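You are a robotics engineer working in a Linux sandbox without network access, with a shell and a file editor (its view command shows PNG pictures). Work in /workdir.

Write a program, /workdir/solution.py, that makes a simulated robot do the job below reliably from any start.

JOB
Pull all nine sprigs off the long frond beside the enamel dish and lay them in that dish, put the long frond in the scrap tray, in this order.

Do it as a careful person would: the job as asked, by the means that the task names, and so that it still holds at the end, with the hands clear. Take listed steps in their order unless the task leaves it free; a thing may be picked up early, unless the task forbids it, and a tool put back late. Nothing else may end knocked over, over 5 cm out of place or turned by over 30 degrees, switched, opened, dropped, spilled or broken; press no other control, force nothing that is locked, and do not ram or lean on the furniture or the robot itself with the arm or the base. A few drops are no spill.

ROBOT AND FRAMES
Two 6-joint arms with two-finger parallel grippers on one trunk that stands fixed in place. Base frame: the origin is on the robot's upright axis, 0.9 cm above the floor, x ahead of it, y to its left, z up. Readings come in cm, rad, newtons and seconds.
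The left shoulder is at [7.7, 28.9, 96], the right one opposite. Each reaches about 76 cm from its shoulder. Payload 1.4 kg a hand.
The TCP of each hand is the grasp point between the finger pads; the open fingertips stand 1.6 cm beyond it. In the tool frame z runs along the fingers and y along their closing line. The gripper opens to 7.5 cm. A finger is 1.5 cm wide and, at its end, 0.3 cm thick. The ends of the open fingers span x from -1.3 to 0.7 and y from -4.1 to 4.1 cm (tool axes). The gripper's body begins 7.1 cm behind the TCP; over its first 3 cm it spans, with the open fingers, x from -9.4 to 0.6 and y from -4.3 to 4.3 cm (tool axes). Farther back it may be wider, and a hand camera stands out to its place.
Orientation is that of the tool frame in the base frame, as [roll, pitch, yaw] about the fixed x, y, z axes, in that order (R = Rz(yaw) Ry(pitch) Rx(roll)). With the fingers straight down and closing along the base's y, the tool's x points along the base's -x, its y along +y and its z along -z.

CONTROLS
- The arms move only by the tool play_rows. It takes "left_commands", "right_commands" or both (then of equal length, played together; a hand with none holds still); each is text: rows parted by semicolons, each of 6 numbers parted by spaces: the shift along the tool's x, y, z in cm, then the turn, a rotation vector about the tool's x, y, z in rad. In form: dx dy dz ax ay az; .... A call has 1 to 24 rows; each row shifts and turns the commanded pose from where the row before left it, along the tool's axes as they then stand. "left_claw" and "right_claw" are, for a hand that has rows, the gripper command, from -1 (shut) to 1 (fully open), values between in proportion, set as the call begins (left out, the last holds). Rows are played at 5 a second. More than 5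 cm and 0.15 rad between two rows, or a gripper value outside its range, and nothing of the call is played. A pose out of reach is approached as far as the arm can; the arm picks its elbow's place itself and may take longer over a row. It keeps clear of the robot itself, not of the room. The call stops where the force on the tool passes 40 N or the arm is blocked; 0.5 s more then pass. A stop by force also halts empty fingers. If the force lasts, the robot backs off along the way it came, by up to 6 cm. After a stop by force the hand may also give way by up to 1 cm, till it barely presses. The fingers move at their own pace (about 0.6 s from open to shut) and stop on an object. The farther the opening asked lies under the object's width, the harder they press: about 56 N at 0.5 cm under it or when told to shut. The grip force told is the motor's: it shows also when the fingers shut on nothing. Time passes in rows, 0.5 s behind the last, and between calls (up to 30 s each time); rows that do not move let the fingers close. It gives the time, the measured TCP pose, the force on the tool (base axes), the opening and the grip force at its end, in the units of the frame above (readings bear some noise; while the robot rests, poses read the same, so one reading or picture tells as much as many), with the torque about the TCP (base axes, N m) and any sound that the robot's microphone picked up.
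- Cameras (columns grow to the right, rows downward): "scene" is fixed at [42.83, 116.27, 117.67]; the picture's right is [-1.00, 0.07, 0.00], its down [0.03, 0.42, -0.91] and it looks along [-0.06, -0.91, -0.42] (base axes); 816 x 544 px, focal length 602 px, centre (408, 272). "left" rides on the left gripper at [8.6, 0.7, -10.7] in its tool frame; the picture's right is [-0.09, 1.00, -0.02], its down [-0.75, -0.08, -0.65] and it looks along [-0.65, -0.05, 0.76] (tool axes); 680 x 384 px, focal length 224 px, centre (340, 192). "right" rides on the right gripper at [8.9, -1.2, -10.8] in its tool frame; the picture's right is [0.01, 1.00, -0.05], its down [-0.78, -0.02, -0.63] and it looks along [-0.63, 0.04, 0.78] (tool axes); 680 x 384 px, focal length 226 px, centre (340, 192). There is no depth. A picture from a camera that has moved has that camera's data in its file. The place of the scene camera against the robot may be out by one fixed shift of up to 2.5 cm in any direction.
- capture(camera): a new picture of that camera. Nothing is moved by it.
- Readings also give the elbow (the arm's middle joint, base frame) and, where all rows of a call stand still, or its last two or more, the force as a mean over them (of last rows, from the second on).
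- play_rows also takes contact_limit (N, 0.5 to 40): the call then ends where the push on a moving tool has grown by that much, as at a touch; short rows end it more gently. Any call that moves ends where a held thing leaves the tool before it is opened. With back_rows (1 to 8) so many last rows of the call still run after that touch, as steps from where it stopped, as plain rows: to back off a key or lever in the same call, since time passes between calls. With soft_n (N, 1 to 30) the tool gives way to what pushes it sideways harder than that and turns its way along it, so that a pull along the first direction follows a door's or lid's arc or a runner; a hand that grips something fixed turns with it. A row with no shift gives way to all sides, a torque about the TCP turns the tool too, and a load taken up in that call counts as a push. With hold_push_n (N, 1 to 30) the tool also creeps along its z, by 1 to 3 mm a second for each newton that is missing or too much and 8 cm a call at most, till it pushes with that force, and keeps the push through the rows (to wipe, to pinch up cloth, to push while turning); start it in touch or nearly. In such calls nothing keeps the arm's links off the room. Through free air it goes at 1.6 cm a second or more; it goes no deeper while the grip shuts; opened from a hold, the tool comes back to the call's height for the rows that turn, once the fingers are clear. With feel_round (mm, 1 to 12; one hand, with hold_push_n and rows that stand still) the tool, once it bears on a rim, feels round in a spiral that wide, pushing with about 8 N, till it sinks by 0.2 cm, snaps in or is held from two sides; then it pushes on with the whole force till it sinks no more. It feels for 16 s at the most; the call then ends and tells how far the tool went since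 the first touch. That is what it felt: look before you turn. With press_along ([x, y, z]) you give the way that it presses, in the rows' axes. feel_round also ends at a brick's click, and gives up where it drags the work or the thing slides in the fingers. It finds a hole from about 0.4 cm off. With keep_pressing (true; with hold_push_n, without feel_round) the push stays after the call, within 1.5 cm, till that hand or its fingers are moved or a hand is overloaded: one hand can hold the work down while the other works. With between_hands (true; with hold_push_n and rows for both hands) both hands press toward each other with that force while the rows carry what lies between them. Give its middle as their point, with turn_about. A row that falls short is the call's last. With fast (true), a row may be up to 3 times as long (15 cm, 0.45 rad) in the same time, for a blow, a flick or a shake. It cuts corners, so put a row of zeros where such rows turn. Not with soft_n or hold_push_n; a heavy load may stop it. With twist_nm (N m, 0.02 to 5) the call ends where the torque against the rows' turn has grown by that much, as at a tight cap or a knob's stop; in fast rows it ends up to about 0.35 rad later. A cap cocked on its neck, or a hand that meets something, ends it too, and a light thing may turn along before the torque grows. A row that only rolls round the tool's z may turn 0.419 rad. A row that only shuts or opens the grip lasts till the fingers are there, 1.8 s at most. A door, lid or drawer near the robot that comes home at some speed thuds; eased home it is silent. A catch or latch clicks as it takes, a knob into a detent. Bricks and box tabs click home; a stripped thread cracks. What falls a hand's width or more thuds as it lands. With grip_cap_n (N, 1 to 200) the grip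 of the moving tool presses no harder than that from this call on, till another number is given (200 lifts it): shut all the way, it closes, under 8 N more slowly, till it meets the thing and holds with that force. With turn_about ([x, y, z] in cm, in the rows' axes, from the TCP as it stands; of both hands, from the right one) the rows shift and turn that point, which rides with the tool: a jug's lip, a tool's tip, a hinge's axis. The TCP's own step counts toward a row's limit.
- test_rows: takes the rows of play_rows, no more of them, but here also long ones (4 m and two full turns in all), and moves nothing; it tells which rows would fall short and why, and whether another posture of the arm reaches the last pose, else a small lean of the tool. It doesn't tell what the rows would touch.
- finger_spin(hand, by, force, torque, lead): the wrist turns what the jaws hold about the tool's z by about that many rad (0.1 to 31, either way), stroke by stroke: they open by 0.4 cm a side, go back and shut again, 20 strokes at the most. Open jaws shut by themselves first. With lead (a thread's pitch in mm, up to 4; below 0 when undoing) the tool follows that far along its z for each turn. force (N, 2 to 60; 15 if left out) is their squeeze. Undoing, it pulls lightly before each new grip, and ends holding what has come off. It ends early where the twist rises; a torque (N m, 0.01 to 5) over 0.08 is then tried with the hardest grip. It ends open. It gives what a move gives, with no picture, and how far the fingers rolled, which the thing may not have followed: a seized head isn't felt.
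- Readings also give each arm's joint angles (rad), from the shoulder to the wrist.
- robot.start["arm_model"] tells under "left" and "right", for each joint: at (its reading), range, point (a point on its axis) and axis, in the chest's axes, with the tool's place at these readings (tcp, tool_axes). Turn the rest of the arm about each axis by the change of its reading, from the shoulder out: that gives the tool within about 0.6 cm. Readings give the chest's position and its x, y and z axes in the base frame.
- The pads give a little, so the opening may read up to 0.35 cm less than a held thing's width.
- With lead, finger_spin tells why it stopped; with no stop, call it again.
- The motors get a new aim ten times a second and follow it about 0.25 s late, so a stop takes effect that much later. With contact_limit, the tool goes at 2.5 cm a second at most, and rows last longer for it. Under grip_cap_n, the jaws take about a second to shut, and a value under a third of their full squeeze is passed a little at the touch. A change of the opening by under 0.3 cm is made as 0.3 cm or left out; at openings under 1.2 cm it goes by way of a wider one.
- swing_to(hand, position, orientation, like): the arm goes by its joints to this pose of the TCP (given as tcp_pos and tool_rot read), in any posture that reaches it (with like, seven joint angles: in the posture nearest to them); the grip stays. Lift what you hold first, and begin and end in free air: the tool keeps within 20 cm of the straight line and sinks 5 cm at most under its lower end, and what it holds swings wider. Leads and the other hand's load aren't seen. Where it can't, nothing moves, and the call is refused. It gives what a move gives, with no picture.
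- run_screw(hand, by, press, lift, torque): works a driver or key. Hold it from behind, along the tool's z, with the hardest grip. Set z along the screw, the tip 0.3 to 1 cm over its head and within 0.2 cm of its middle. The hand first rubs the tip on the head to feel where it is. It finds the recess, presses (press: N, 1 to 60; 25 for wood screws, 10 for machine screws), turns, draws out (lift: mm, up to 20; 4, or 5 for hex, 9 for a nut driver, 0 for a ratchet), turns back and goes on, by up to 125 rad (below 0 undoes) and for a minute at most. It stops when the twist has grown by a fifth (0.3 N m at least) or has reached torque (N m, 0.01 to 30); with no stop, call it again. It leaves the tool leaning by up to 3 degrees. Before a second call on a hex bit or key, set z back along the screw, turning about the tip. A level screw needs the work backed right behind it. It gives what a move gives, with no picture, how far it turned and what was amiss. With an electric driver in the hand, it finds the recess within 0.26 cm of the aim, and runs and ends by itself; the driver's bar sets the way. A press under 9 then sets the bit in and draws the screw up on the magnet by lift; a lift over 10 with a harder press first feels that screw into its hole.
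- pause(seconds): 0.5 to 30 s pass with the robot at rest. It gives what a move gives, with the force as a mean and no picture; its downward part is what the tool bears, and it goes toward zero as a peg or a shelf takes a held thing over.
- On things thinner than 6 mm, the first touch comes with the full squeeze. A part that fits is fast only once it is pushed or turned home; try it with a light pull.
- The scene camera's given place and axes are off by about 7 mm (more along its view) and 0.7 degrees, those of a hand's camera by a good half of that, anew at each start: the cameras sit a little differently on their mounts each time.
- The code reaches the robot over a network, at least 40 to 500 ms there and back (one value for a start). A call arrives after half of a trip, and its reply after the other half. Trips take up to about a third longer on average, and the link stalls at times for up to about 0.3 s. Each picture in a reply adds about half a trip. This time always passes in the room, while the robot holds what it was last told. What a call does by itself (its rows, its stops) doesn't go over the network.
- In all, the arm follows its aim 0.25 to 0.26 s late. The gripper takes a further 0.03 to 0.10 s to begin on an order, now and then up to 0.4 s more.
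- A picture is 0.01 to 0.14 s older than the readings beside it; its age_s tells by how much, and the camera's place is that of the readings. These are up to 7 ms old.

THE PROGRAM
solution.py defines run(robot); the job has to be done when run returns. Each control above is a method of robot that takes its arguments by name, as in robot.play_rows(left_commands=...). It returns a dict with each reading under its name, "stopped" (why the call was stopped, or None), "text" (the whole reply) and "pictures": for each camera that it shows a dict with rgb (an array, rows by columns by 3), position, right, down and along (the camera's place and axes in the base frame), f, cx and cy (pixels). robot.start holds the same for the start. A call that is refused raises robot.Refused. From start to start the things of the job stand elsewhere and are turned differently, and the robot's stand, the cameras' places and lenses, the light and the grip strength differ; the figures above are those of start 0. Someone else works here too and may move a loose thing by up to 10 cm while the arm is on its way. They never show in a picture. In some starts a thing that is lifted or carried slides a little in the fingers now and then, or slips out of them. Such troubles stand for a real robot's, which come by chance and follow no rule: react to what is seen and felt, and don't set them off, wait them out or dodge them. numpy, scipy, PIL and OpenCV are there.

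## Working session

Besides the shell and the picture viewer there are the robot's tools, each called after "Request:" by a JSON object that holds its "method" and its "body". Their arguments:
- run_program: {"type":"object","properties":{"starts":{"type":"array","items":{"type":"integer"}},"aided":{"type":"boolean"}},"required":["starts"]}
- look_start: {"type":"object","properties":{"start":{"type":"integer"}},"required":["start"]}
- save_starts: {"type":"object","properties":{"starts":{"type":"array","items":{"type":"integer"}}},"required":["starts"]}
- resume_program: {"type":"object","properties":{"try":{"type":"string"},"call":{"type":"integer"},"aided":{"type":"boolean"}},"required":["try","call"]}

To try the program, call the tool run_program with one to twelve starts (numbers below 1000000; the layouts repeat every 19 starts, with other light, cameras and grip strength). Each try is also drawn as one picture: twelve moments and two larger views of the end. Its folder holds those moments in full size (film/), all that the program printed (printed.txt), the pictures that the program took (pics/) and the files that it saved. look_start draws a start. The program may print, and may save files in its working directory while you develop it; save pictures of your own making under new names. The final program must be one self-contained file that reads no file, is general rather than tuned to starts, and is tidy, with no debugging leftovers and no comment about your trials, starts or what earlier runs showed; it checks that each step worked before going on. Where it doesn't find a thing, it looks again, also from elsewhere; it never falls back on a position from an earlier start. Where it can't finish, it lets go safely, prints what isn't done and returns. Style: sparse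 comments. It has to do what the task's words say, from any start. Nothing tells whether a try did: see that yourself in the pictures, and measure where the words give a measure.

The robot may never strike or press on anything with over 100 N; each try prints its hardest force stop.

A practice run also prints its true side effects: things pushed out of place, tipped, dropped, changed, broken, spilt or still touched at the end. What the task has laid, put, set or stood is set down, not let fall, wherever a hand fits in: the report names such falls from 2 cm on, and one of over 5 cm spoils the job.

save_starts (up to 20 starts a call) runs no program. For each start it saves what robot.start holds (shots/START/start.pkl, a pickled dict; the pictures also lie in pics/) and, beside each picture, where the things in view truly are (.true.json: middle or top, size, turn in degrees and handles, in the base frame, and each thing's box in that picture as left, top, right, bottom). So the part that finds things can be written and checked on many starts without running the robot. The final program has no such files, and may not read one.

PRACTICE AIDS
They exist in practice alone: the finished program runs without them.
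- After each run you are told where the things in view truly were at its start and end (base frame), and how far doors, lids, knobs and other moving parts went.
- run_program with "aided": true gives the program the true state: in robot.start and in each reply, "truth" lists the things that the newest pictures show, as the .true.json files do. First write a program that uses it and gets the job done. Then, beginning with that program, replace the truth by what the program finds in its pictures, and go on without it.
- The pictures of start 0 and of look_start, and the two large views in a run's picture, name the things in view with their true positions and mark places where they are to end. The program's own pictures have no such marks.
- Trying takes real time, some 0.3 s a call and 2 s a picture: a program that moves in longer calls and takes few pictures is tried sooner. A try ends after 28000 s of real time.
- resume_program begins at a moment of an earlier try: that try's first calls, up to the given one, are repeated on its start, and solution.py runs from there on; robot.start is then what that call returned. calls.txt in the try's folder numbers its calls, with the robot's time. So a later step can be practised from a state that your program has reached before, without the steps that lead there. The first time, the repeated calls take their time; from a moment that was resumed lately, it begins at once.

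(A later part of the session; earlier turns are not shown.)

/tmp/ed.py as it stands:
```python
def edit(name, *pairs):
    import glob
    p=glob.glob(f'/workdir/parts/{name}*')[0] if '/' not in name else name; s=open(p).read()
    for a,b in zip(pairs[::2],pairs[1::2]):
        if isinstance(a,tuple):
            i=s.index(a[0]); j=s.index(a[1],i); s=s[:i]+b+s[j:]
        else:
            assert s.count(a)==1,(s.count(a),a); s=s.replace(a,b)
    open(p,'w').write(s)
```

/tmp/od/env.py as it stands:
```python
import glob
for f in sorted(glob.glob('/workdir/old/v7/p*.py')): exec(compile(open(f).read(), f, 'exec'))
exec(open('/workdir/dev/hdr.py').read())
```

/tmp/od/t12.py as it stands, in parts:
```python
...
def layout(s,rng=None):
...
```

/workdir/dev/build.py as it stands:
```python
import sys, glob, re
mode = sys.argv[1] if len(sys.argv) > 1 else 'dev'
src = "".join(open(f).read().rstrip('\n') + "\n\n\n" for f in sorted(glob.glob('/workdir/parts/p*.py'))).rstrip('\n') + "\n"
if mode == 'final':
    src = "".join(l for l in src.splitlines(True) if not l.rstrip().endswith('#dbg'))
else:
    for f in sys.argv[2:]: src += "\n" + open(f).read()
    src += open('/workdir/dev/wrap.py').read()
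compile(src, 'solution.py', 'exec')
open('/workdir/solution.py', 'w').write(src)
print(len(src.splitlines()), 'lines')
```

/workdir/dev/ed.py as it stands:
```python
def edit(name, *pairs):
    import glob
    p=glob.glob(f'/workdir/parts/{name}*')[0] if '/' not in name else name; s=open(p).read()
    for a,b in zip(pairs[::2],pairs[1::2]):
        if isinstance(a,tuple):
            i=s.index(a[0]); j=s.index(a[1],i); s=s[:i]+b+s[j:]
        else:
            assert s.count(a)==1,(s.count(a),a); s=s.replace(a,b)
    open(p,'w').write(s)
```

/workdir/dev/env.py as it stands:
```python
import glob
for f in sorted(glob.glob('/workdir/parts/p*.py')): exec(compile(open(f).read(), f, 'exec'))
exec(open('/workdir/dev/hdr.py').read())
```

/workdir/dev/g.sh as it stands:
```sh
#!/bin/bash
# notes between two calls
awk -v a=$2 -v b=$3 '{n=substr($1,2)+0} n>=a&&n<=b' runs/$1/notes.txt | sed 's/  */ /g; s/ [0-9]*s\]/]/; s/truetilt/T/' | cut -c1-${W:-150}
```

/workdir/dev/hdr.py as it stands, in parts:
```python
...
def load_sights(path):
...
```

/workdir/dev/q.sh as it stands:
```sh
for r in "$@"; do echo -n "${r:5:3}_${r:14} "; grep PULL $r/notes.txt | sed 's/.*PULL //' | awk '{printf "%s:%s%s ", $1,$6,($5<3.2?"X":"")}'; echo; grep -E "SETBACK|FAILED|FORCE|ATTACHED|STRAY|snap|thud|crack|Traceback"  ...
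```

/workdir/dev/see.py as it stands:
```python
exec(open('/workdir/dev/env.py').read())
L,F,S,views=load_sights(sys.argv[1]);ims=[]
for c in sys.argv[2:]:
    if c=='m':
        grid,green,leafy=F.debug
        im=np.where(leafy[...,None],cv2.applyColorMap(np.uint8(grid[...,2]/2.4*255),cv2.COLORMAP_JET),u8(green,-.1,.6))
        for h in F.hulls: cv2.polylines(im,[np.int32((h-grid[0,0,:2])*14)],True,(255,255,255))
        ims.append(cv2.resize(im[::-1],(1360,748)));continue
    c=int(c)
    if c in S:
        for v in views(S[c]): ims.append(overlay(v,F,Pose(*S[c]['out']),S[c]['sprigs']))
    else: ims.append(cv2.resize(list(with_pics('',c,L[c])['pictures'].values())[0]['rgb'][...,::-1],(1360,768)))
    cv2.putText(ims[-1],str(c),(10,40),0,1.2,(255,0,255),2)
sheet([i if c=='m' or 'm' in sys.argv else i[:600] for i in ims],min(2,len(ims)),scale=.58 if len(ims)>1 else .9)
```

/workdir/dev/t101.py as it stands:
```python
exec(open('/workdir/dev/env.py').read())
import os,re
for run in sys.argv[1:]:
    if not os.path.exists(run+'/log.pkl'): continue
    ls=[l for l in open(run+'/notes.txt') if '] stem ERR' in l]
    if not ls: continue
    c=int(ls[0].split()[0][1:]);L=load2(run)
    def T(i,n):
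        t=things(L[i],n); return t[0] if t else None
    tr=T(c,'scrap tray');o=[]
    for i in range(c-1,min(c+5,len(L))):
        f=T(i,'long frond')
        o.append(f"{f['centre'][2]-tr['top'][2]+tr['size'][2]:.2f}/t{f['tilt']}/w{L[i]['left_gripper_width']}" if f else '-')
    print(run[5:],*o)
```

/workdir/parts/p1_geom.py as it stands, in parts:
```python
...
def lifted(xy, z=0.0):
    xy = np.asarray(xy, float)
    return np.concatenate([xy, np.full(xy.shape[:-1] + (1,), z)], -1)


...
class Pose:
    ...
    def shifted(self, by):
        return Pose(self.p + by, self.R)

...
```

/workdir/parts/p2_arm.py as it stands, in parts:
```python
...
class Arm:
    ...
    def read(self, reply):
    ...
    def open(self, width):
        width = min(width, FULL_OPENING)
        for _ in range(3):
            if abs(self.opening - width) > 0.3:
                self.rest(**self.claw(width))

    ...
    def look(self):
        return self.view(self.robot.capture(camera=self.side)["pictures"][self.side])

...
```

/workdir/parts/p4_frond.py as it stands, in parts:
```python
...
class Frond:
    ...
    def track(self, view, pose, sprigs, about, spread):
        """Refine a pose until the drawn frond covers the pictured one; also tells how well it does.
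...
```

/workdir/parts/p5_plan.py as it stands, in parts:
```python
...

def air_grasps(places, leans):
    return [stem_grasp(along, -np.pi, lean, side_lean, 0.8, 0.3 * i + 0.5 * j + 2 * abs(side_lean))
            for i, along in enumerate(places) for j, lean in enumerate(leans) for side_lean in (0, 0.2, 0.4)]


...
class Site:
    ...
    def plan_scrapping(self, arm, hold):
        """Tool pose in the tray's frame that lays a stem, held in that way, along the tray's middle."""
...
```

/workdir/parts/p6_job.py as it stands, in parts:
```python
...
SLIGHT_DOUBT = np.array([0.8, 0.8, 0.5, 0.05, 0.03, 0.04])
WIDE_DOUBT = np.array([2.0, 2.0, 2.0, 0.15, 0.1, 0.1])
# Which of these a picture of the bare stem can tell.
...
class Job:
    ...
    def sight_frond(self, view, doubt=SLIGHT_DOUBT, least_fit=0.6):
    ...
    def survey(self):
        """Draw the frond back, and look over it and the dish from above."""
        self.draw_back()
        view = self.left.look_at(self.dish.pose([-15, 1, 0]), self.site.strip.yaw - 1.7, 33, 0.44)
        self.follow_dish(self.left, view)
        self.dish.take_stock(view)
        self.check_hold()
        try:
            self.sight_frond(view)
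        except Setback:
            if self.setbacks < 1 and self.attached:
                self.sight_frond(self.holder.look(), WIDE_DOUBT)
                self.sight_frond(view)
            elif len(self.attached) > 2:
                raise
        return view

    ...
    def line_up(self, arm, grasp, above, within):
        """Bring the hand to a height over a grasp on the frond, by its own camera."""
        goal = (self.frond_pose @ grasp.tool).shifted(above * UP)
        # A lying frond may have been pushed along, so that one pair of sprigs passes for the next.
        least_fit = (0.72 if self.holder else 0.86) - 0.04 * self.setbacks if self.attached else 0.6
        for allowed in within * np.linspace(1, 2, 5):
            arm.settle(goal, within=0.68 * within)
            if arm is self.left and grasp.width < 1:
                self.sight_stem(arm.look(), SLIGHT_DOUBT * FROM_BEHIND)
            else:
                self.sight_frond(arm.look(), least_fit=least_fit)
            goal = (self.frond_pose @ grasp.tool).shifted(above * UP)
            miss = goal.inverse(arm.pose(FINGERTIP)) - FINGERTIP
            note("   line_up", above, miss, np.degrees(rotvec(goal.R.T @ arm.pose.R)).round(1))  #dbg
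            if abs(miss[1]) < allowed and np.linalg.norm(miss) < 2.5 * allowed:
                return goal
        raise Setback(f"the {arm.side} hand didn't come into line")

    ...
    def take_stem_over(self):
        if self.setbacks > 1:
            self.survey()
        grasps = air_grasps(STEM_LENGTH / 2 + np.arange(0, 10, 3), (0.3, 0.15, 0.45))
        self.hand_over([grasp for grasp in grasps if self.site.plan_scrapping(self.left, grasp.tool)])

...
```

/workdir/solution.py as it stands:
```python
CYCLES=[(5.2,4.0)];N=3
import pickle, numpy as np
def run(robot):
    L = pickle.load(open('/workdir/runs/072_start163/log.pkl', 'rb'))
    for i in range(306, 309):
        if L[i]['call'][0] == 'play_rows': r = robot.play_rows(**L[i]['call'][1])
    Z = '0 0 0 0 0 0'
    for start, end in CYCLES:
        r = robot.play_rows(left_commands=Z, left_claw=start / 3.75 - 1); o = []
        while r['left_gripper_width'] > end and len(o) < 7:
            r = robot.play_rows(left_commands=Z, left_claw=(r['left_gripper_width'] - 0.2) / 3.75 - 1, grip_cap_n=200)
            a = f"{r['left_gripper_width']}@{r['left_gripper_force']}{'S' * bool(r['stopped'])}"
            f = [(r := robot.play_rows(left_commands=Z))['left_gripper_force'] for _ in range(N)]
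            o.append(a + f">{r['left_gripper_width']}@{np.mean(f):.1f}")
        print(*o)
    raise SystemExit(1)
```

```bash
cd /workdir && sed -i "s/+tr\['size'\]\[2\]/+0/" dev/t101.py && python3 dev/t101.py runs/071_* runs/069* runs/066*; python3 dev/see.py runs/072_start158 660 672
```

```text
071_start141 1.50/t42/w0.68 1.50/t42/w0.68 0.30/t0/w1.08 0.30/t0/w1.98 0.30/t0/w1.98 0.30/t0/w1.98
071_start145 1.70/t7/w0.43 1.70/t7/w0.43 0.30/t0/w0.86 0.30/t0/w1.95 0.30/t0/w1.95 0.30/t0/w1.95
071_start149 1.60/t19/w0.44 1.60/t19/w0.44 0.30/t0/w0.87 0.30/t0/w1.96 0.30/t0/w1.98 0.30/t0/w1.98
071_start151 1.50/t18/w0.43 1.50/t18/w0.43 0.30/t0/w0.87 0.30/t0/w1.98 0.30/t0/w1.98 0.30/t0/w1.98
071_start152 1.60/t17/w0.43 1.60/t16/w0.43 0.30/t0/w0.86 0.30/t0/w1.96 0.30/t0/w1.96 0.30/t0/w1.96
071_start155 2.00/t22/w0.42 2.00/t22/w0.42 0.30/t0/w0.84 0.30/t0/w1.94 0.30/t0/w1.94 0.30/t0/w1.94
069_start141 1.90/t17/w0.43 1.90/t17/w0.43 0.30/t0/w0.87 0.30/t0/w1.98 0.30/t0/w1.98 0.30/t0/w1.98
069_start145 1.90/t13/w0.43 1.90/t13/w0.43 0.30/t0/w0.85 0.30/t0/w1.95 0.30/t0/w1.95 0.30/t0/w1.95
069_start149 2.50/t18/w0.36 2.50/t18/w0.36 0.30/t0/w0.74 0.30/t0/w2.03 0.30/t0/w2.05 0.30/t0/w2.05
069_start151 2.20/t20/w0.43 2.20/t20/w0.43 0.30/t0/w0.84 0.30/t0/w2.05 0.30/t0/w2.05 0.30/t0/w2.05
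069_start152 2.00/t20/w0.43 2.00/t19/w0.43 1.90/t6/w0.86 1.90/t6/w1.96 1.90/t6/w1.96 1.90/t6/w1.96
069_start154 3.70/t11/w0.3 3.70/t11/w0.3 1.80/t6/w0.78 1.80/t6/w1.98 1.80/t6/w1.98 1.80/t6/w1.98Traceback (most recent call last):
  File "/workdir/dev/t101.py", line 13, in <module>
    o.append(f"{f['centre'][2]-tr['top'][2]+0:.2f}/t{f['tilt']}/w{L[i]['left_gripper_width']}" if f else '-')
                                                                  ~~~~^^^^^^^^^^^^^^^^^^^^^^
KeyError: 'left_gripper_width'
```

View /workdir/v/a.png

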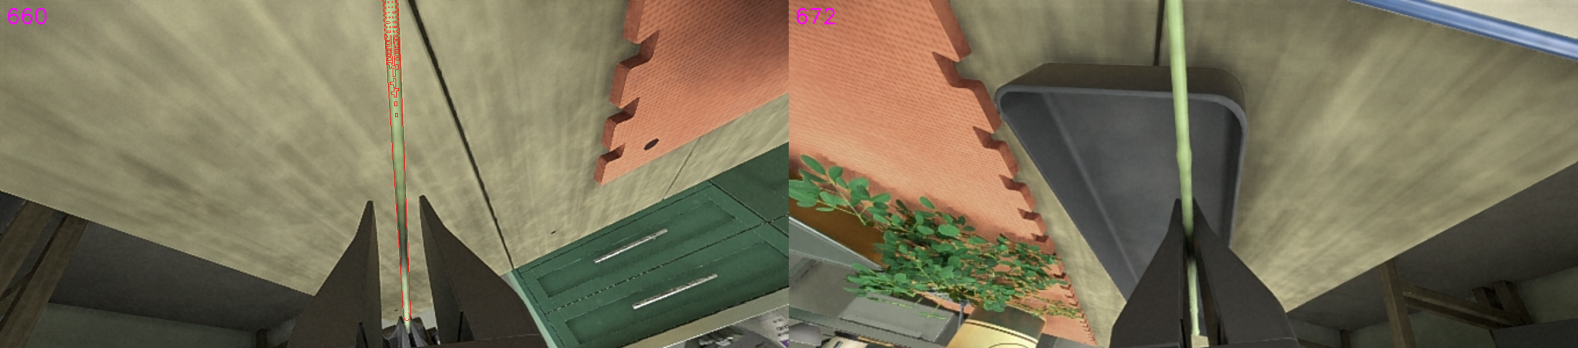

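```bash
cd /workdir && cat > /tmp/e3.py <<'EOF'
exec(open('/workdir/dev/ed.py').read())
edit('p5', 'def air_grasps(places, leans):', 'def air_grasps(places, leans, below=0.8):',
 'side_lean, 0.8, 0.3 * i', 'side_lean, below, 0.3 * i')
edit('p6', '(0.3, 0.15, 0.45))', '(0.3, 0.15, 0.45), below=0.55)')
EOF
python3 /tmp/e3.py; for s in 156 166; do grep -a -B6 "SETBACK" runs/072_start$s/notes.txt | sed 's/  */ /g; s/ [0-9]*s\]/]/' | cut -c1-150; done
```

```text
[426] == pluck
[428] sight 0.57 x [-0.04 -0.68 0.1 ] [ 1.7 -0.7 -1.2] tilt [0.6 1.4]
[428] sight 0.57 x [-0.04 -0.68 0.1 ] [ 1.7 -0.7 -1.2] tilt [0.6 1.4]
[429] sight 0.95 x [ 0.76 -1.62 -0.15] [0.7 1.8 0.6] tilt [-1.9 0.3]
[429] sight 0.58 x [-0.94 0.34 0.19] [ 0.5 -1.7 -0.1] tilt [-0.1 0.7]
[429] sight 0.58 x [-0.94 0.34 0.19] [ 0.5 -1.7 -0.1] tilt [-0.1 0.7]
[429] SETBACK the frond isn't where it was expected
[429] == pluck
[431] sight 0.57 x [-1.02 0.41 0.24] [ 0.1 -1.4 -0.2] tilt [-0.5 0.4]
[431] sight 0.57 x [-1.02 0.41 0.24] [ 0.1 -1.4 -0.2] tilt [-0.5 0.4]
[431] SETBACK the frond isn't where it was expected
[431] == pluck
[433] sight 0.6 x [-1.04 0.43 0.23] [-0. -1.5 -0.3] tilt [-0.4 0.3]
[433] sight 0.6 x [-1.04 0.43 0.23] [-0. -1.5 -0.3] tilt [-0.4 0.3]
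[433] SETBACK the frond isn't where it was expected
--
[690] line_up 3.6 [ 0.23 0.1 -0.15] [-0.1 -1.1 -0.2]
[694] sight 0.86 x [ 0.03 0.11 -0.14] [ 0.2 -0.3 -1.4] tilt [ 0.3 -3.2]
[694] line_up 0.0 [-0.12 -0.03 -0.21] [-1.1 0. -1.2]
[699] SHORT stopped in row 1 (left hand): the held thing left the tool; the commanded pose is now the measured one
[711] HEARD play_rows heard: pop
[747] PULL 0 105 4.9 4.42 2.6 2 1
[748] SETBACK no sprig came away in the fingers
[488] line_up 0.0 [ 0.02 -0.03 0.09] [-0.2 0.1 0.3]
[490] width 0.66
[494] == take_butt_back
[494] MEET right [1] cost 0.4 at [-36. 4.5 4.76] 110.54 tips [ 2.1 -0.03 0.16] -174.8 [0.74 0.2 ] w 0.6 2.4
[500] sight 0.64 x [ 0.41 0.47 -0.61] [-5.3 -0.8 3.7] tilt [ 1.6 -5.3]
[500] sight 0.64 x [ 0.41 0.47 -0.61] [-5.3 -0.8 3.7] tilt [ 1.6 -5.3]
[500] SETBACK the frond isn't where it was expected
[502] == take_butt_back
[502] MEET right [1] cost 0.4 at [-36. 4.5 4.76] 110.54 tips [ 2.1 -0.03 0.16] -174.8 [0.74 0.2 ] w 0.6 2.4
[505] sight 0.64 x [ 0.37 0.49 -0.56] [-5.6 -0.7 3.6] tilt [ 1.5 -5.7]
[505] sight 0.64 x [ 0.37 0.49 -0.56] [-5.6 -0.7 3.6] tilt [ 1.5 -5.7]
[505] SETBACK the frond isn't where it was expected
```

```bash
cd /workdir && W=140 bash dev/g.sh 072_start156 433 445; W=140 bash dev/g.sh 072_start166 505 530; python3 dev/see.py runs/072_start156 428 435 && cp v/a.png v/a1.png;  python3 dev/see.py runs/072_start166 500 510 && python3 -c "
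import cv2,numpy as np
a,b=cv2.imread('v/a1.png'),cv2.imread('v/a.png');cv2.imwrite('v/a.png',np.vstack([a,b]))"
```

```text
[433] sight 0.6 x [-1.04 0.43 0.23] [-0. -1.5 -0.3] tilt [-0.4 0.3]
[433] sight 0.6 x [-1.04 0.43 0.23] [-0. -1.5 -0.3] tilt [-0.4 0.3]
[433] SETBACK the frond isn't where it was expected
[433] == pluck
[435] sight 0.61 x [-1.02 0.45 0.23] [-0.3 -1.6 -0.3] tilt [-0.3 0.1]
[435] plan 3 None
[435] MEET left [3] cost 0.8 at [-19.5 10.5 4.14] 139.09 tips [28.14 0. -0.46] -180.0 [-0.48 0. ] w 0.6 2.4
[439] SHORT an: row 11 (row 11: the arm would meet the other arm; short by 1.0 cm and 0.035 rad)
[440] SHORT an: row 1 (row 1: the arm would meet the other arm; short by 1.3 cm and 0.07 rad)
[441] SHORT an: row 1 (row 1: the arm would meet the other arm; short by 1.2 cm and 0.07 rad)
[442] stem [ 1.4 1.85 -0. -0. 0. -0. ] [ 0. 32.8] [33.0]
[442] sight 0.91 x [0. 0. 0.] [0. 0. 0.] tilt [3.5 0.6]
[444] stem [-0.27 -0.73 0. 0. -0. -0. ] [ 0. 32.8] [33.0]
[444] sight 0.94 x [0. 0. 0.] [0. 0. 0.] tilt [3.5 0.6]
[505] sight 0.64 x [ 0.37 0.49 -0.56] [-5.6 -0.7 3.6] tilt [ 1.5 -5.7]
[505] sight 0.64 x [ 0.37 0.49 -0.56] [-5.6 -0.7 3.6] tilt [ 1.5 -5.7]
[505] SETBACK the frond isn't where it was expected
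[507] == take_butt_back
[507] MEET right [1] cost 0.4 at [-36. 4.5 4.76] 110.54 tips [ 2.1 -0.03 0.16] -174.8 [0.74 0.2 ] w 0.6 2.4
[510] sight 0.64 x [ 0.36 0.46 -0.54] [-5.7 -0.7 3.5] tilt [ 1.5 -5.7]
[510] line_up 3.6 [ 0.65 -0.26 -1.01] [ 1. -1.6 6.4]
[513] sight 0.81 x [0.42 0.35 0.23] [-9.3 1.2 2.9] tilt [ -0.4 -14.8]
[513] line_up 3.6 [-0.65 -0.67 -0.05] [3.5 0.1 9. ]
[516] sight 0.88 x [-0.21 -0.53 0.47] [-5.2 0.8 -2.2] tilt [ -0.6 -19.7]
[516] line_up 3.6 [-0.32 -0.23 0.77] [5.3 1.2 3.1]
[523] sight 0.9 x [-0.37 -0.27 0.21] [-2.1 0.1 -1.4] tilt [ 0.8 -21.6]
[523] line_up 0.0 [-0.16 0.34 -0.04] [ 2.6 -0.5 0.2]
[527] sight 0.9 x [ 0.05 -0.11 0.12] [-0.6 -0. -0.3] tilt [ 1. -22.1]
[527] line_up 0.0 [-0.12 0.01 0.05] [1.1 0.2 0.6]
[530] width 0.54
```

View /workdir/v/a.png

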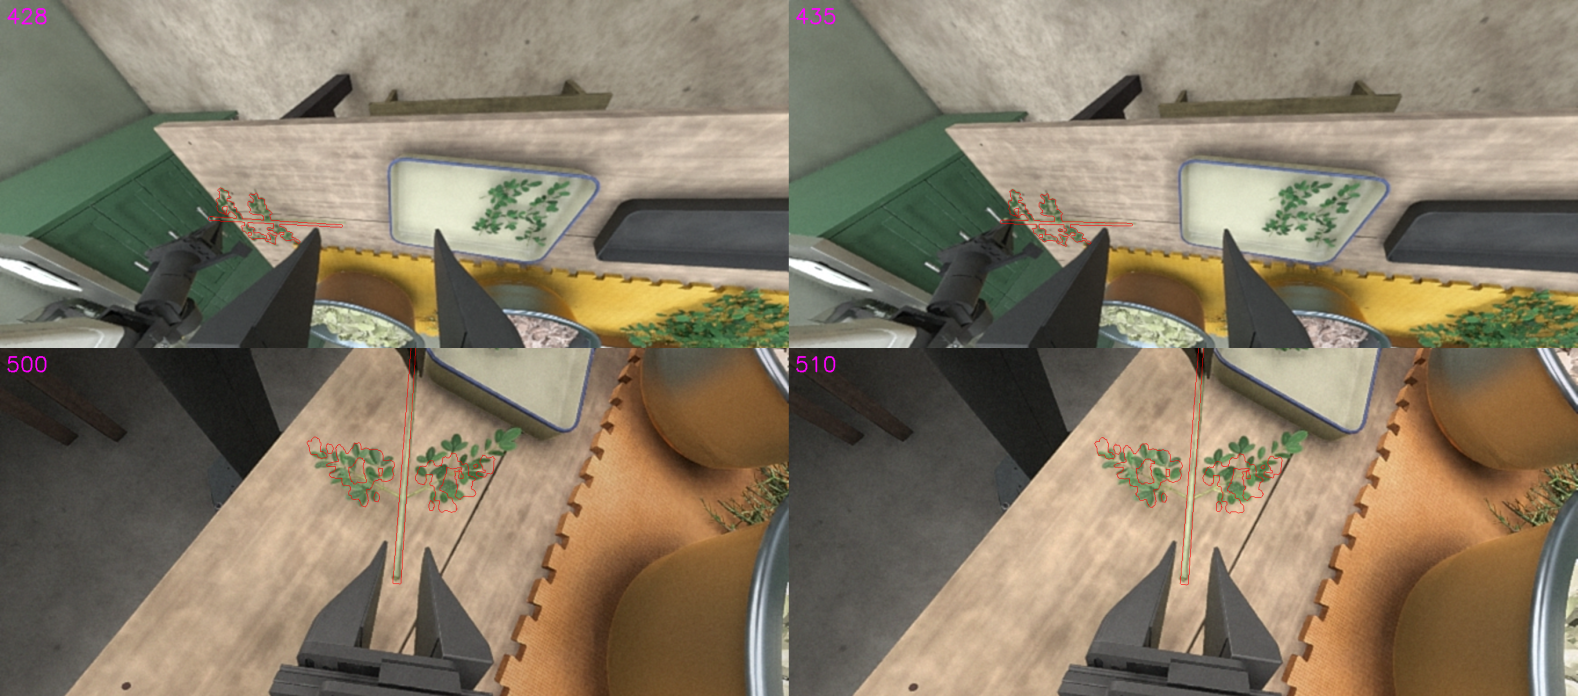

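```bash
cd /workdir && grep -n "def load_sights" -A14 dev/hdr.py | cut -c1-260; cat dev/see.py | cut -c1-300; grep -n "def track" -A62 parts/p4*.py
```

```text
43:def load_sights(path):
44-    L = load2(path); model, S = pickle.load(open(path + '/sights.pkl', 'rb'))
45-    F = Frond.__new__(Frond); F.leaves, F.hulls, F.debug = model
46-    def views(s):
47-        out = []
48-        for i, cam, tool, opening, clutter in s['views']:
49-            pic = list(with_pics(path, i, L[i])['pictures'].values())[0]
50-            v = View(pic, Pose(*cam), Pose(*tool), opening, np.eye(3)); v.clutter = np.unpackbits(clutter).reshape(v.leaf.shape) > 0; out.append(v)
51-        return out
52-    return L, F, {s['call']: s for s in S}, views
53-def overlay(v, F, pose, sprigs, color=(0, 0, 255), k=2):
54-    im = cv2.resize(v.rgb[..., ::-1], None, fx=k, fy=k, interpolation=cv2.INTER_CUBIC)
55-    m = np.zeros(im.shape[:2], np.uint8); P = pose(F.cloud(sprigs)[0]); px = np.round((v.pixels(P) + .5) * k - .5).astype(int)
56-    ok = (px >= 0).all(1) & (px < m.shape[::-1]).all(1); m[px[ok, 1], px[ok, 0]] = 1
57-    m = cv2.morphologyEx(m, cv2.MORPH_CLOSE, np.ones((2 * k + 1,) * 2))
exec(open('/workdir/dev/env.py').read())
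L,F,S,views=load_sights(sys.argv[1]);ims=[]
for c in sys.argv[2:]:
    if c=='m':
        grid,green,leafy=F.debug
        im=np.where(leafy[...,None],cv2.applyColorMap(np.uint8(grid[...,2]/2.4*255),cv2.COLORMAP_JET),u8(green,-.1,.6))
        for h in F.hulls: cv2.polylines(im,[np.int32((h-grid[0,0,:2])*14)],True,(255,255,255))
        ims.append(cv2.resize(im[::-1],(1360,748)));continue
    c=int(c)
    if c in S:
        for v in views(S[c]): ims.append(overlay(v,F,Pose(*S[c]['out']),S[c]['sprigs']))
    else: ims.append(cv2.resize(list(with_pics('',c,L[c])['pictures'].values())[0]['rgb'][...,::-1],(1360,768)))
    cv2.putText(ims[-1],str(c),(10,40),0,1.2,(255,0,255),2)
sheet([i if c=='m' or 'm' in sys.argv else i[:600] for i in ims],min(2,len(ims)),scale=.58 if len(ims)>1 else .9)
205:    def track(self, view, pose, sprigs, about, spread):
206-        """Refine a pose until the drawn frond covers the pictured one; also tells how well it does.
207-
208-        spread is the doubt about the pose: shifts along and turns about the frond's axes at a point.
209-        """
210-        self.last = [np.zeros(6)]  #dbg
211-        if not sprigs:
212-            return track_stem(view, pose, about, spread)
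213-        cloud, x = self.cloud(sprigs), np.zeros(6)
214-        for softness in np.geomspace(1.3, 0.1, 16):
215-            now = pose @ Pose().turned(x[3:], about).shifted(x[:3])
216-            where, slope, drawn, seen, share = compare(view, now, *cloud, softness)
217-            change = -np.c_[slope, np.cross(where - about, slope)]
218-            weight = 80 * share / ((0.25 * drawn.max(initial=0.01)) ** 2 + (seen - drawn) ** 2)
219-            x += np.linalg.solve(np.diag(spread ** -2) + change.T * weight @ change,
220-                                 change.T * weight @ (seen - drawn) - x / spread ** 2)
221-        self.last = [x]  #dbg
222-        return pose @ Pose().turned(x[3:], about).shifted(x[:3]), likeness(drawn, seen, share)
223-
224-    def leafiness(self, view, pose):
225-        """How leafy each sprig's place looks; nan where it is mostly hidden or seen too flatly."""
226-        image = np.where(view.clutter | view.near_hand, np.nan, view.leaf)
227-        values = np.full(len(self.leaves), np.nan)
228-        for sprig, leaves in enumerate(map(pose, self.leaves)):
229-            seen = view.sample(image, leaves[None])
230-            if np.isfinite(seen).mean() > 0.4 and unit(view.camera.p - leaves.mean(0))[2] > 0.55:
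231-                values[sprig] = np.nanmean(seen)
232-        return values
233-
234-
235:def track_stem(view, pose, about, spread):
236-    """As Frond.track, for the bare stem: the picture is searched for its line, and that line for its ends."""
237-    image = view.uncluttered(view.stalk, 2)
238-    camera = pose.inverse(view.camera.p)
239-    along, offsets = np.arange(-6, STEM_LENGTH + 6, 0.2), np.arange(-6, 6, 0.08)
240-    axis = lifted(np.outer(along, [1, 0]), STEM_RADIUS)
241-    normal = unit(np.cross([1, 0, 0], camera - axis[0]))
242-    grid = axis + offsets[:, None, None] * normal
243-    stalk = view.sample(image, pose(grid))
244-    signs = ndimage.gaussian_filter1d(np.nan_to_num(stalk - 0.3), 1.2, axis=0)
245-    on_stem, columns = np.abs(along - STEM_LENGTH / 2) < STEM_LENGTH / 2, np.arange(len(along))
246-    weight = on_stem / np.linalg.norm(axis - camera, axis=1)
247-
248-    ends = np.indices((len(offsets),) * 2).reshape(2, -1).T
249-    sway = np.c_[[normal] * 2, np.cross(axis[[0, -1]] - about, normal)] * spread
250-    surprise = dot(offsets[ends] @ np.linalg.inv(sway @ sway.T + 0.3 * np.eye(2)), offsets[ends])
251-    lines = np.linspace(*ends.T, len(along), axis=1).round().astype(np.int16)
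252-    rows = lines[(signs[lines, columns] @ weight / weight.sum() - 0.003 * surprise).argmax()]
253-    line, profile = grid[rows, columns], stalk[rows, columns]
254-    seen = np.isfinite(profile)
255-    found = np.flatnonzero(on_stem & (profile > 0.3))
256-    if len(found) < 25:
257-        return pose, 0.0
258-    plane = unit(np.cross(line[0] - camera, line[-1] - camera))
259-    marks = [(axis[i], plane / 0.05) for i in found[[0, -1]]]
260-    for end, way in ((0, -1), (STEM_LENGTH, 1)):
261-        i = (way * np.cumsum(signs[rows, columns]) - 0.1 * (along - end) ** 2).argmax()
262-        if seen[max(i - 6, 0):i + 7].all() and abs(along[i] - end) < 4 < abs(about[0] - end):
263-            marks.append(([end, 0, STEM_RADIUS], np.cross(plane, unit(line[i] - camera)) / 0.3))
264-
265-    def moved(x):
266-        return Pose().turned(x[3:] * spread[3:], about).shifted(x[:3] * spread[:3])
267-
268-    points, normals = map(np.array, zip(*marks))
269-    x = least_squares(lambda x: np.r_[dot(moved(x)(points) - camera, normals), x], np.zeros(6)).x
270-    note("    stem", x * spread, along[found[[0, -1]]], [m[0][0] for m in marks[2:]])  #dbg
271-    return pose @ moved(x), np.average(profile[seen] > 0.3, weights=weight[seen])
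272-
273-
274-def polygon_points(corners, step=0.1):
275-    sides = [np.linspace(a, b, int(np.linalg.norm(b - a) / step) + 1, endpoint=False)
276-             for a, b in zip(corners, np.roll(corners, -1, 0))]
277-    return lifted(np.vstack(sides))
278-
279-
280-def likeness(drawn, seen, share):
281-    return share @ (drawn * seen) / np.sqrt((share @ drawn ** 2) * (share @ seen ** 2) + 1e-4)
282-
283-
284-def compare(view, pose, points, areas, is_leaf, softness):
285-    """Draw a cloud as the view would show it, and blur drawing and picture by softness (cm).
286-
287-    For pixels near the drawing: their place and the drawing's slope in the cloud's frame,
288-    both values, and the share that each should have in a fit.
289-    """
290-    image, tones = view.leaf, np.where(is_leaf, 1, 0.35)
291-    camera = pose.inverse @ view.camera
292-    depth = camera.inverse(points)[:, 2]
293-    pixels = np.round(view.pixels(pose(points))).astype(int)
294-    inside = (pixels >= 0).all(1) & (pixels < image.shape[::-1]).all(1) & (depth > 3)
295-    if not inside.any():
296-        return np.zeros((0, 3)), np.zeros((0, 3)), np.zeros(0), np.zeros(0), np.zeros(0)
297-    covers = areas * (view.f / depth) ** 2 * np.where(is_leaf, np.abs(camera.p - points)[:, 2] / depth + 0.1, 1)
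```

```bash
cd /workdir && cat > dev/t102.py <<'EOF'
exec(open('/workdir/dev/env.py').read())
import os,re
for run in sys.argv[1:]:
    if not os.path.exists(run+'/sights.pkl'): continue
    lines=open(run+'/notes.txt').read().split('\n')
    k=[i for i,l in enumerate(lines) if 'MEET right' in l]
    if not k: continue
    ss=[]
    for l in lines[k[0]:]:
        if ' width' in l: break
        if 'sight' in l: ss.append(int(l.split()[0][1:]))
    L,F,S,views=load_sights(run)
    if ss[0] not in S: continue
    s=S[ss[0]];v=views(s)[0]
    if run==sys.argv[1]: print(s.keys())
    out=[]
    for d in (SLIGHT_DOUBT,SLIGHT_DOUBT*[1,1,1,5,1,1],WIDE_DOUBT):
        p,fit=F.track(v,Pose(*s['pose']),s['sprigs'],s['about'],d)
        out.append(f"{fit:.2f} r{np.degrees(p.R[2,1]):.0f} {(p.p-Pose(*S[ss[-1]]['out']).p).round(1)}")
    print(run[5:],len(s['sprigs']),*out,'final roll',np.degrees(Pose(*S[ss[-1]]['out']).R[2,1]).round(0),sep=' | ')
EOF
python3 dev/t102.py runs/072_start166 runs/072_start15* runs/072_start16[0-5] runs/071*
```

```text
dict_keys(['call', 'views', 'pose', 'sprigs', 'about', 'spread', 'out', 'likeness'])
072_start166 | 2 | 0.64 r-5 [ 0.4 -0.  -1.8] | 0.90 r-24 [ 0.1 -0.1 -0.7] | 0.89 r-23 [ 0.2 -0.1 -0.7] | final roll | -22.0
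072_start156 | 4 | 0.96 r-0 [ 0.1 -0.4  0.2] | 0.96 r-0 [ 0.1 -0.4  0.2] | 0.96 r0 [ 0.1 -0.3  0.2] | final roll | 1.0
072_start157 | 3 | 0.96 r-1 [0.  0.2 0.1] | 0.96 r-1 [0.  0.2 0.1] | 0.96 r-1 [ 0.   0.2 -0. ] | final roll | -1.0
072_start158 | 4 | 0.97 r-0 [-0.  -0.1 -0.2] | 0.97 r-0 [-0.  -0.1 -0.2] | 0.97 r-1 [-0.  -0.  -0.4] | final roll | -1.0
072_start159 | 3 | 0.96 r-7 [-0.  0.  0.] | 0.97 r-8 [-0.1  0.   0. ] | 0.97 r-8 [-0.1  0.  -0. ] | final roll | -9.0
072_start160 | 4 | 0.96 r-0 [-0.3 -0.1 -0.2] | 0.96 r-0 [-0.3 -0.1 -0.2] | 0.97 r-0 [-0.3 -0.1 -0.1] | final roll | 0.0
072_start161 | 2 | 0.96 r-7 [-0.1  0.1  0.1] | 0.96 r-8 [-0.2  0.   0.1] | 0.96 r-8 [-0.1  0.1  0. ] | final roll | -8.0
072_start162 | 4 | 0.96 r-1 [-0.   0.1  0.1] | 0.96 r-1 [-0.   0.1  0.1] | 0.96 r-1 [-0.   0.1 -0. ] | final roll | -0.0
072_start163 | 4 | 0.98 r1 [-0.1  0.   0.1] | 0.98 r1 [-0.1  0.   0.1] | 0.98 r1 [-0.1  0.   0. ] | final roll | 1.0
072_start165 | 2 | 0.94 r-2 [-0.3  0.   0.2] | 0.94 r-2 [-0.3  0.1  0.2] | 0.94 r-2 [-0.3  0.   0.1] | final roll | -14.0
071_start141 | 4 | 0.95 r-0 [-0.  -0.1 -0. ] | 0.95 r-0 [-0.  -0.1 -0. ] | 0.95 r-0 [ 0.  -0.1 -0. ] | final roll | 0.0
071_start145 | 4 | 0.97 r1 [-0.   0.   0.1] | 0.97 r1 [-0.   0.   0.1] | 0.97 r1 [-0.   0.1  0. ] | final roll | 1.0
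071_start149 | 3 | 0.95 r1 [-0.1 -0.  -0. ] | 0.95 r1 [-0.1 -0.  -0. ] | 0.95 r1 [-0. -0. -0.] | final roll | 1.0
071_start151 | 4 | 0.96 r1 [-0.1 -0.2 -0.4] | 0.96 r1 [-0.1 -0.2 -0.4] | 0.96 r1 [-0.1 -0.2 -0.5] | final roll | 1.0
071_start152 | 4 | 0.96 r1 [-0.  0.  0.] | 0.96 r1 [-0.  0.  0.] | 0.96 r1 [-0.   0.  -0.1] | final roll | 1.0
071_start155 | 3 | 0.97 r-9 [ 0.1  0.  -0. ] | 0.97 r-10 [-0.  0. -0.] | 0.98 r-10 [-0.   0.   0.1] | final roll | -10.0
```

```bash
cd /workdir && cat > /tmp/e4.py <<'EOF'
exec(open('/workdir/dev/ed.py').read())
edit('p6', '''WIDE_DOUBT = np.array([2.0''', '''ROLLING_DOUBT = np.array([0.8, 0.8, 0.5, 0.25, 0.03, 0.04])
WIDE_DOUBT = np.array([2.0''',
'''self.sight_frond(arm.look(), least_fit=least_fit)''', '''self.sight_frond(arm.look(), ROLLING_DOUBT if self.holder is self.left else SLIGHT_DOUBT, least_fit)''',
'''            self.sight_frond(view)
        except Setback:''', '''            self.sight_frond(view, least_fit=0.6 - 0.05 * self.setbacks)
        except Setback:''')
EOF
python3 /tmp/e4.py; python3 dev/build.py final; awk 'length>120' solution.py; python3 dev/build.py dev; (python3 dev/mock.py slip 15 12 | cut -c1-200 & python3 dev/mock.py nudge 15 11 | cut -c1-200; wait)
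```

```text
1884 lines
2005 lines
    pick_up_frond SETBACK the frond isn't where it was expected
    lay SETBACK the dish was moved
    scrap_stem SETBACK the scrap tray was moved
15 in dish 9 stem -2.4 regrips 1 736s 588 calls 77 pics cpu 24 pick_up_frond/front:-14.77 pluck/front:-15.27 lay/rim left:0.28 pluck/hands:1.5
    pick_up_frond SETBACK the frond isn't where it was expected
    lay SETBACK the dish was moved
    scrap_stem SETBACK the scrap tray was moved
    scrap_stem SETBACK the scrap tray is out of reach
    scrap_stem SETBACK the scrap tray is out of reach
    scrap_stem SETBACK the scrap tray is out of reach
    scrap_stem SETBACK the scrap tray is out of reach
    scrap_stem SETBACK the scrap tray is out of reach
    scrap_stem FAILED the scrap tray is out of reach
Not done: the frond isn't in the scrap tray (the scrap tray is out of reach).
11 in dish 9 stem 20.5 regrips 1 731s 594 calls 74 pics cpu 42 pluck/front:-11.2 pluck/hands:1.94 pluck/frond-finger:1.42 scrap_stem/frond-rim:0.43 scrap_stem/rim left:0.25
    pluck SETBACK the frond slipped out of the hand
    lay SETBACK a sprig slipped out of the hand
    pluck SETBACK the frond slipped out of the hand
    scrap_stem SETBACK the frond slipped out of the hand
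15 in dish 9 stem -2.4 regrips 2 904s 703 calls 95 pics cpu 38 pluck/bowl frond:-1.21 lay/frond-left:1.14 pluck/hands:1.32 pick_up_frond/frond-rim:1.14 scrap_stem/fall:-2.6
    pluck SETBACK the frond slipped out of the hand
    lay SETBACK a sprig slipped out of the hand
    pluck SETBACK the frond slipped out of the hand
    scrap_stem SETBACK the frond slipped out of the hand
12 in dish 9 stem -2.4 regrips 1 884s 695 calls 92 pics cpu 30 pluck/hands:1.95 pick_up_frond/frond-rim:1.13 scrap_stem/bowl frond:-4.39 scrap_stem/fall:-2.6
```

```bash
cd /workdir && grep -a -l "tray was moved" runs/*/notes.txt; echo; grep -a -l "dish was moved" runs/*/notes.txt; cat > dev/t103.py <<'EOF'
exec(open('/workdir/dev/t12.py').read())
G=air_grasps(STEM_LENGTH / 2 + np.arange(0, 10, 3), (0.3, 0.15, 0.45), below=0.55)
for n in range(19):
    l,r,site,fr=layout(n);P=site.tray.pose;o=[]
    for d in ([0,0],[0,5],[0,10],[7,7]):
        site.tray.pose=P.shifted(lifted(d))
        o.append(''.join(str(int(site.plan_scrapping(l,g.tool) is not None)) for g in G[::3]))
    print(n,P.p.round(0),*o)
EOF
python3 dev/t103.py
```

```text
runs/030_start110/notes.txt
runs/061_start143/notes.txt
runs/072_start160/notes.txt
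0 [49. 56. 74.] 111111111111 111111111111 111111111111 000000000000
1 [36. 45. 76.] 111111111111 111111111111 111111111111 111111111111
2 [39. 52. 76.] 111111111111 111111111111 111111111111 000000000000
3 [38. 50. 74.] 111111111111 111111111111 111111111111 111111111111
4 [56. 42. 74.] 111111111111 111111111111 111111111111 110110110110
5 [51. 59. 76.] 111111111111 111111111111 101111111111 001101111111
6 [35. 57. 74.] 111111111111 111111111110 111111110110 000000000000
7 [41. 60. 76.] 111111111111 111111111111 111111111111 111111111111
8 [42. 58. 75.] 111111111111 111111111111 111111111111 111111111111
9 [42. 53. 74.] 111111111111 111111111111 111111111111 000000000000
10 [36. 49. 76.] 111111111111 111111111111 111111111111 111111111111
11 [53. 66. 75.] 111111111111 101101111111 000000101111 000000000000
12 [54. 44. 75.] 111111111111 111111111111 111111111111 000000000000
13 [40. 57. 75.] 111111111111 111111111111 111111111111 111111111111
14 [46. 57. 75.] 111111111111 111111111111 111111111111 111111111111
15 [31. 50. 76.] 111111111111 111111111111 111111111111 111111111111
16 [36. 60. 74.] 111111111111 111111111111 111111111111 111111111111
17 [40. 48. 76.] 111111111111 111111111111 111111111111 110110010000
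18 [50. 46. 74.] 111111111111 111111111111 111111111111 111111111111
```

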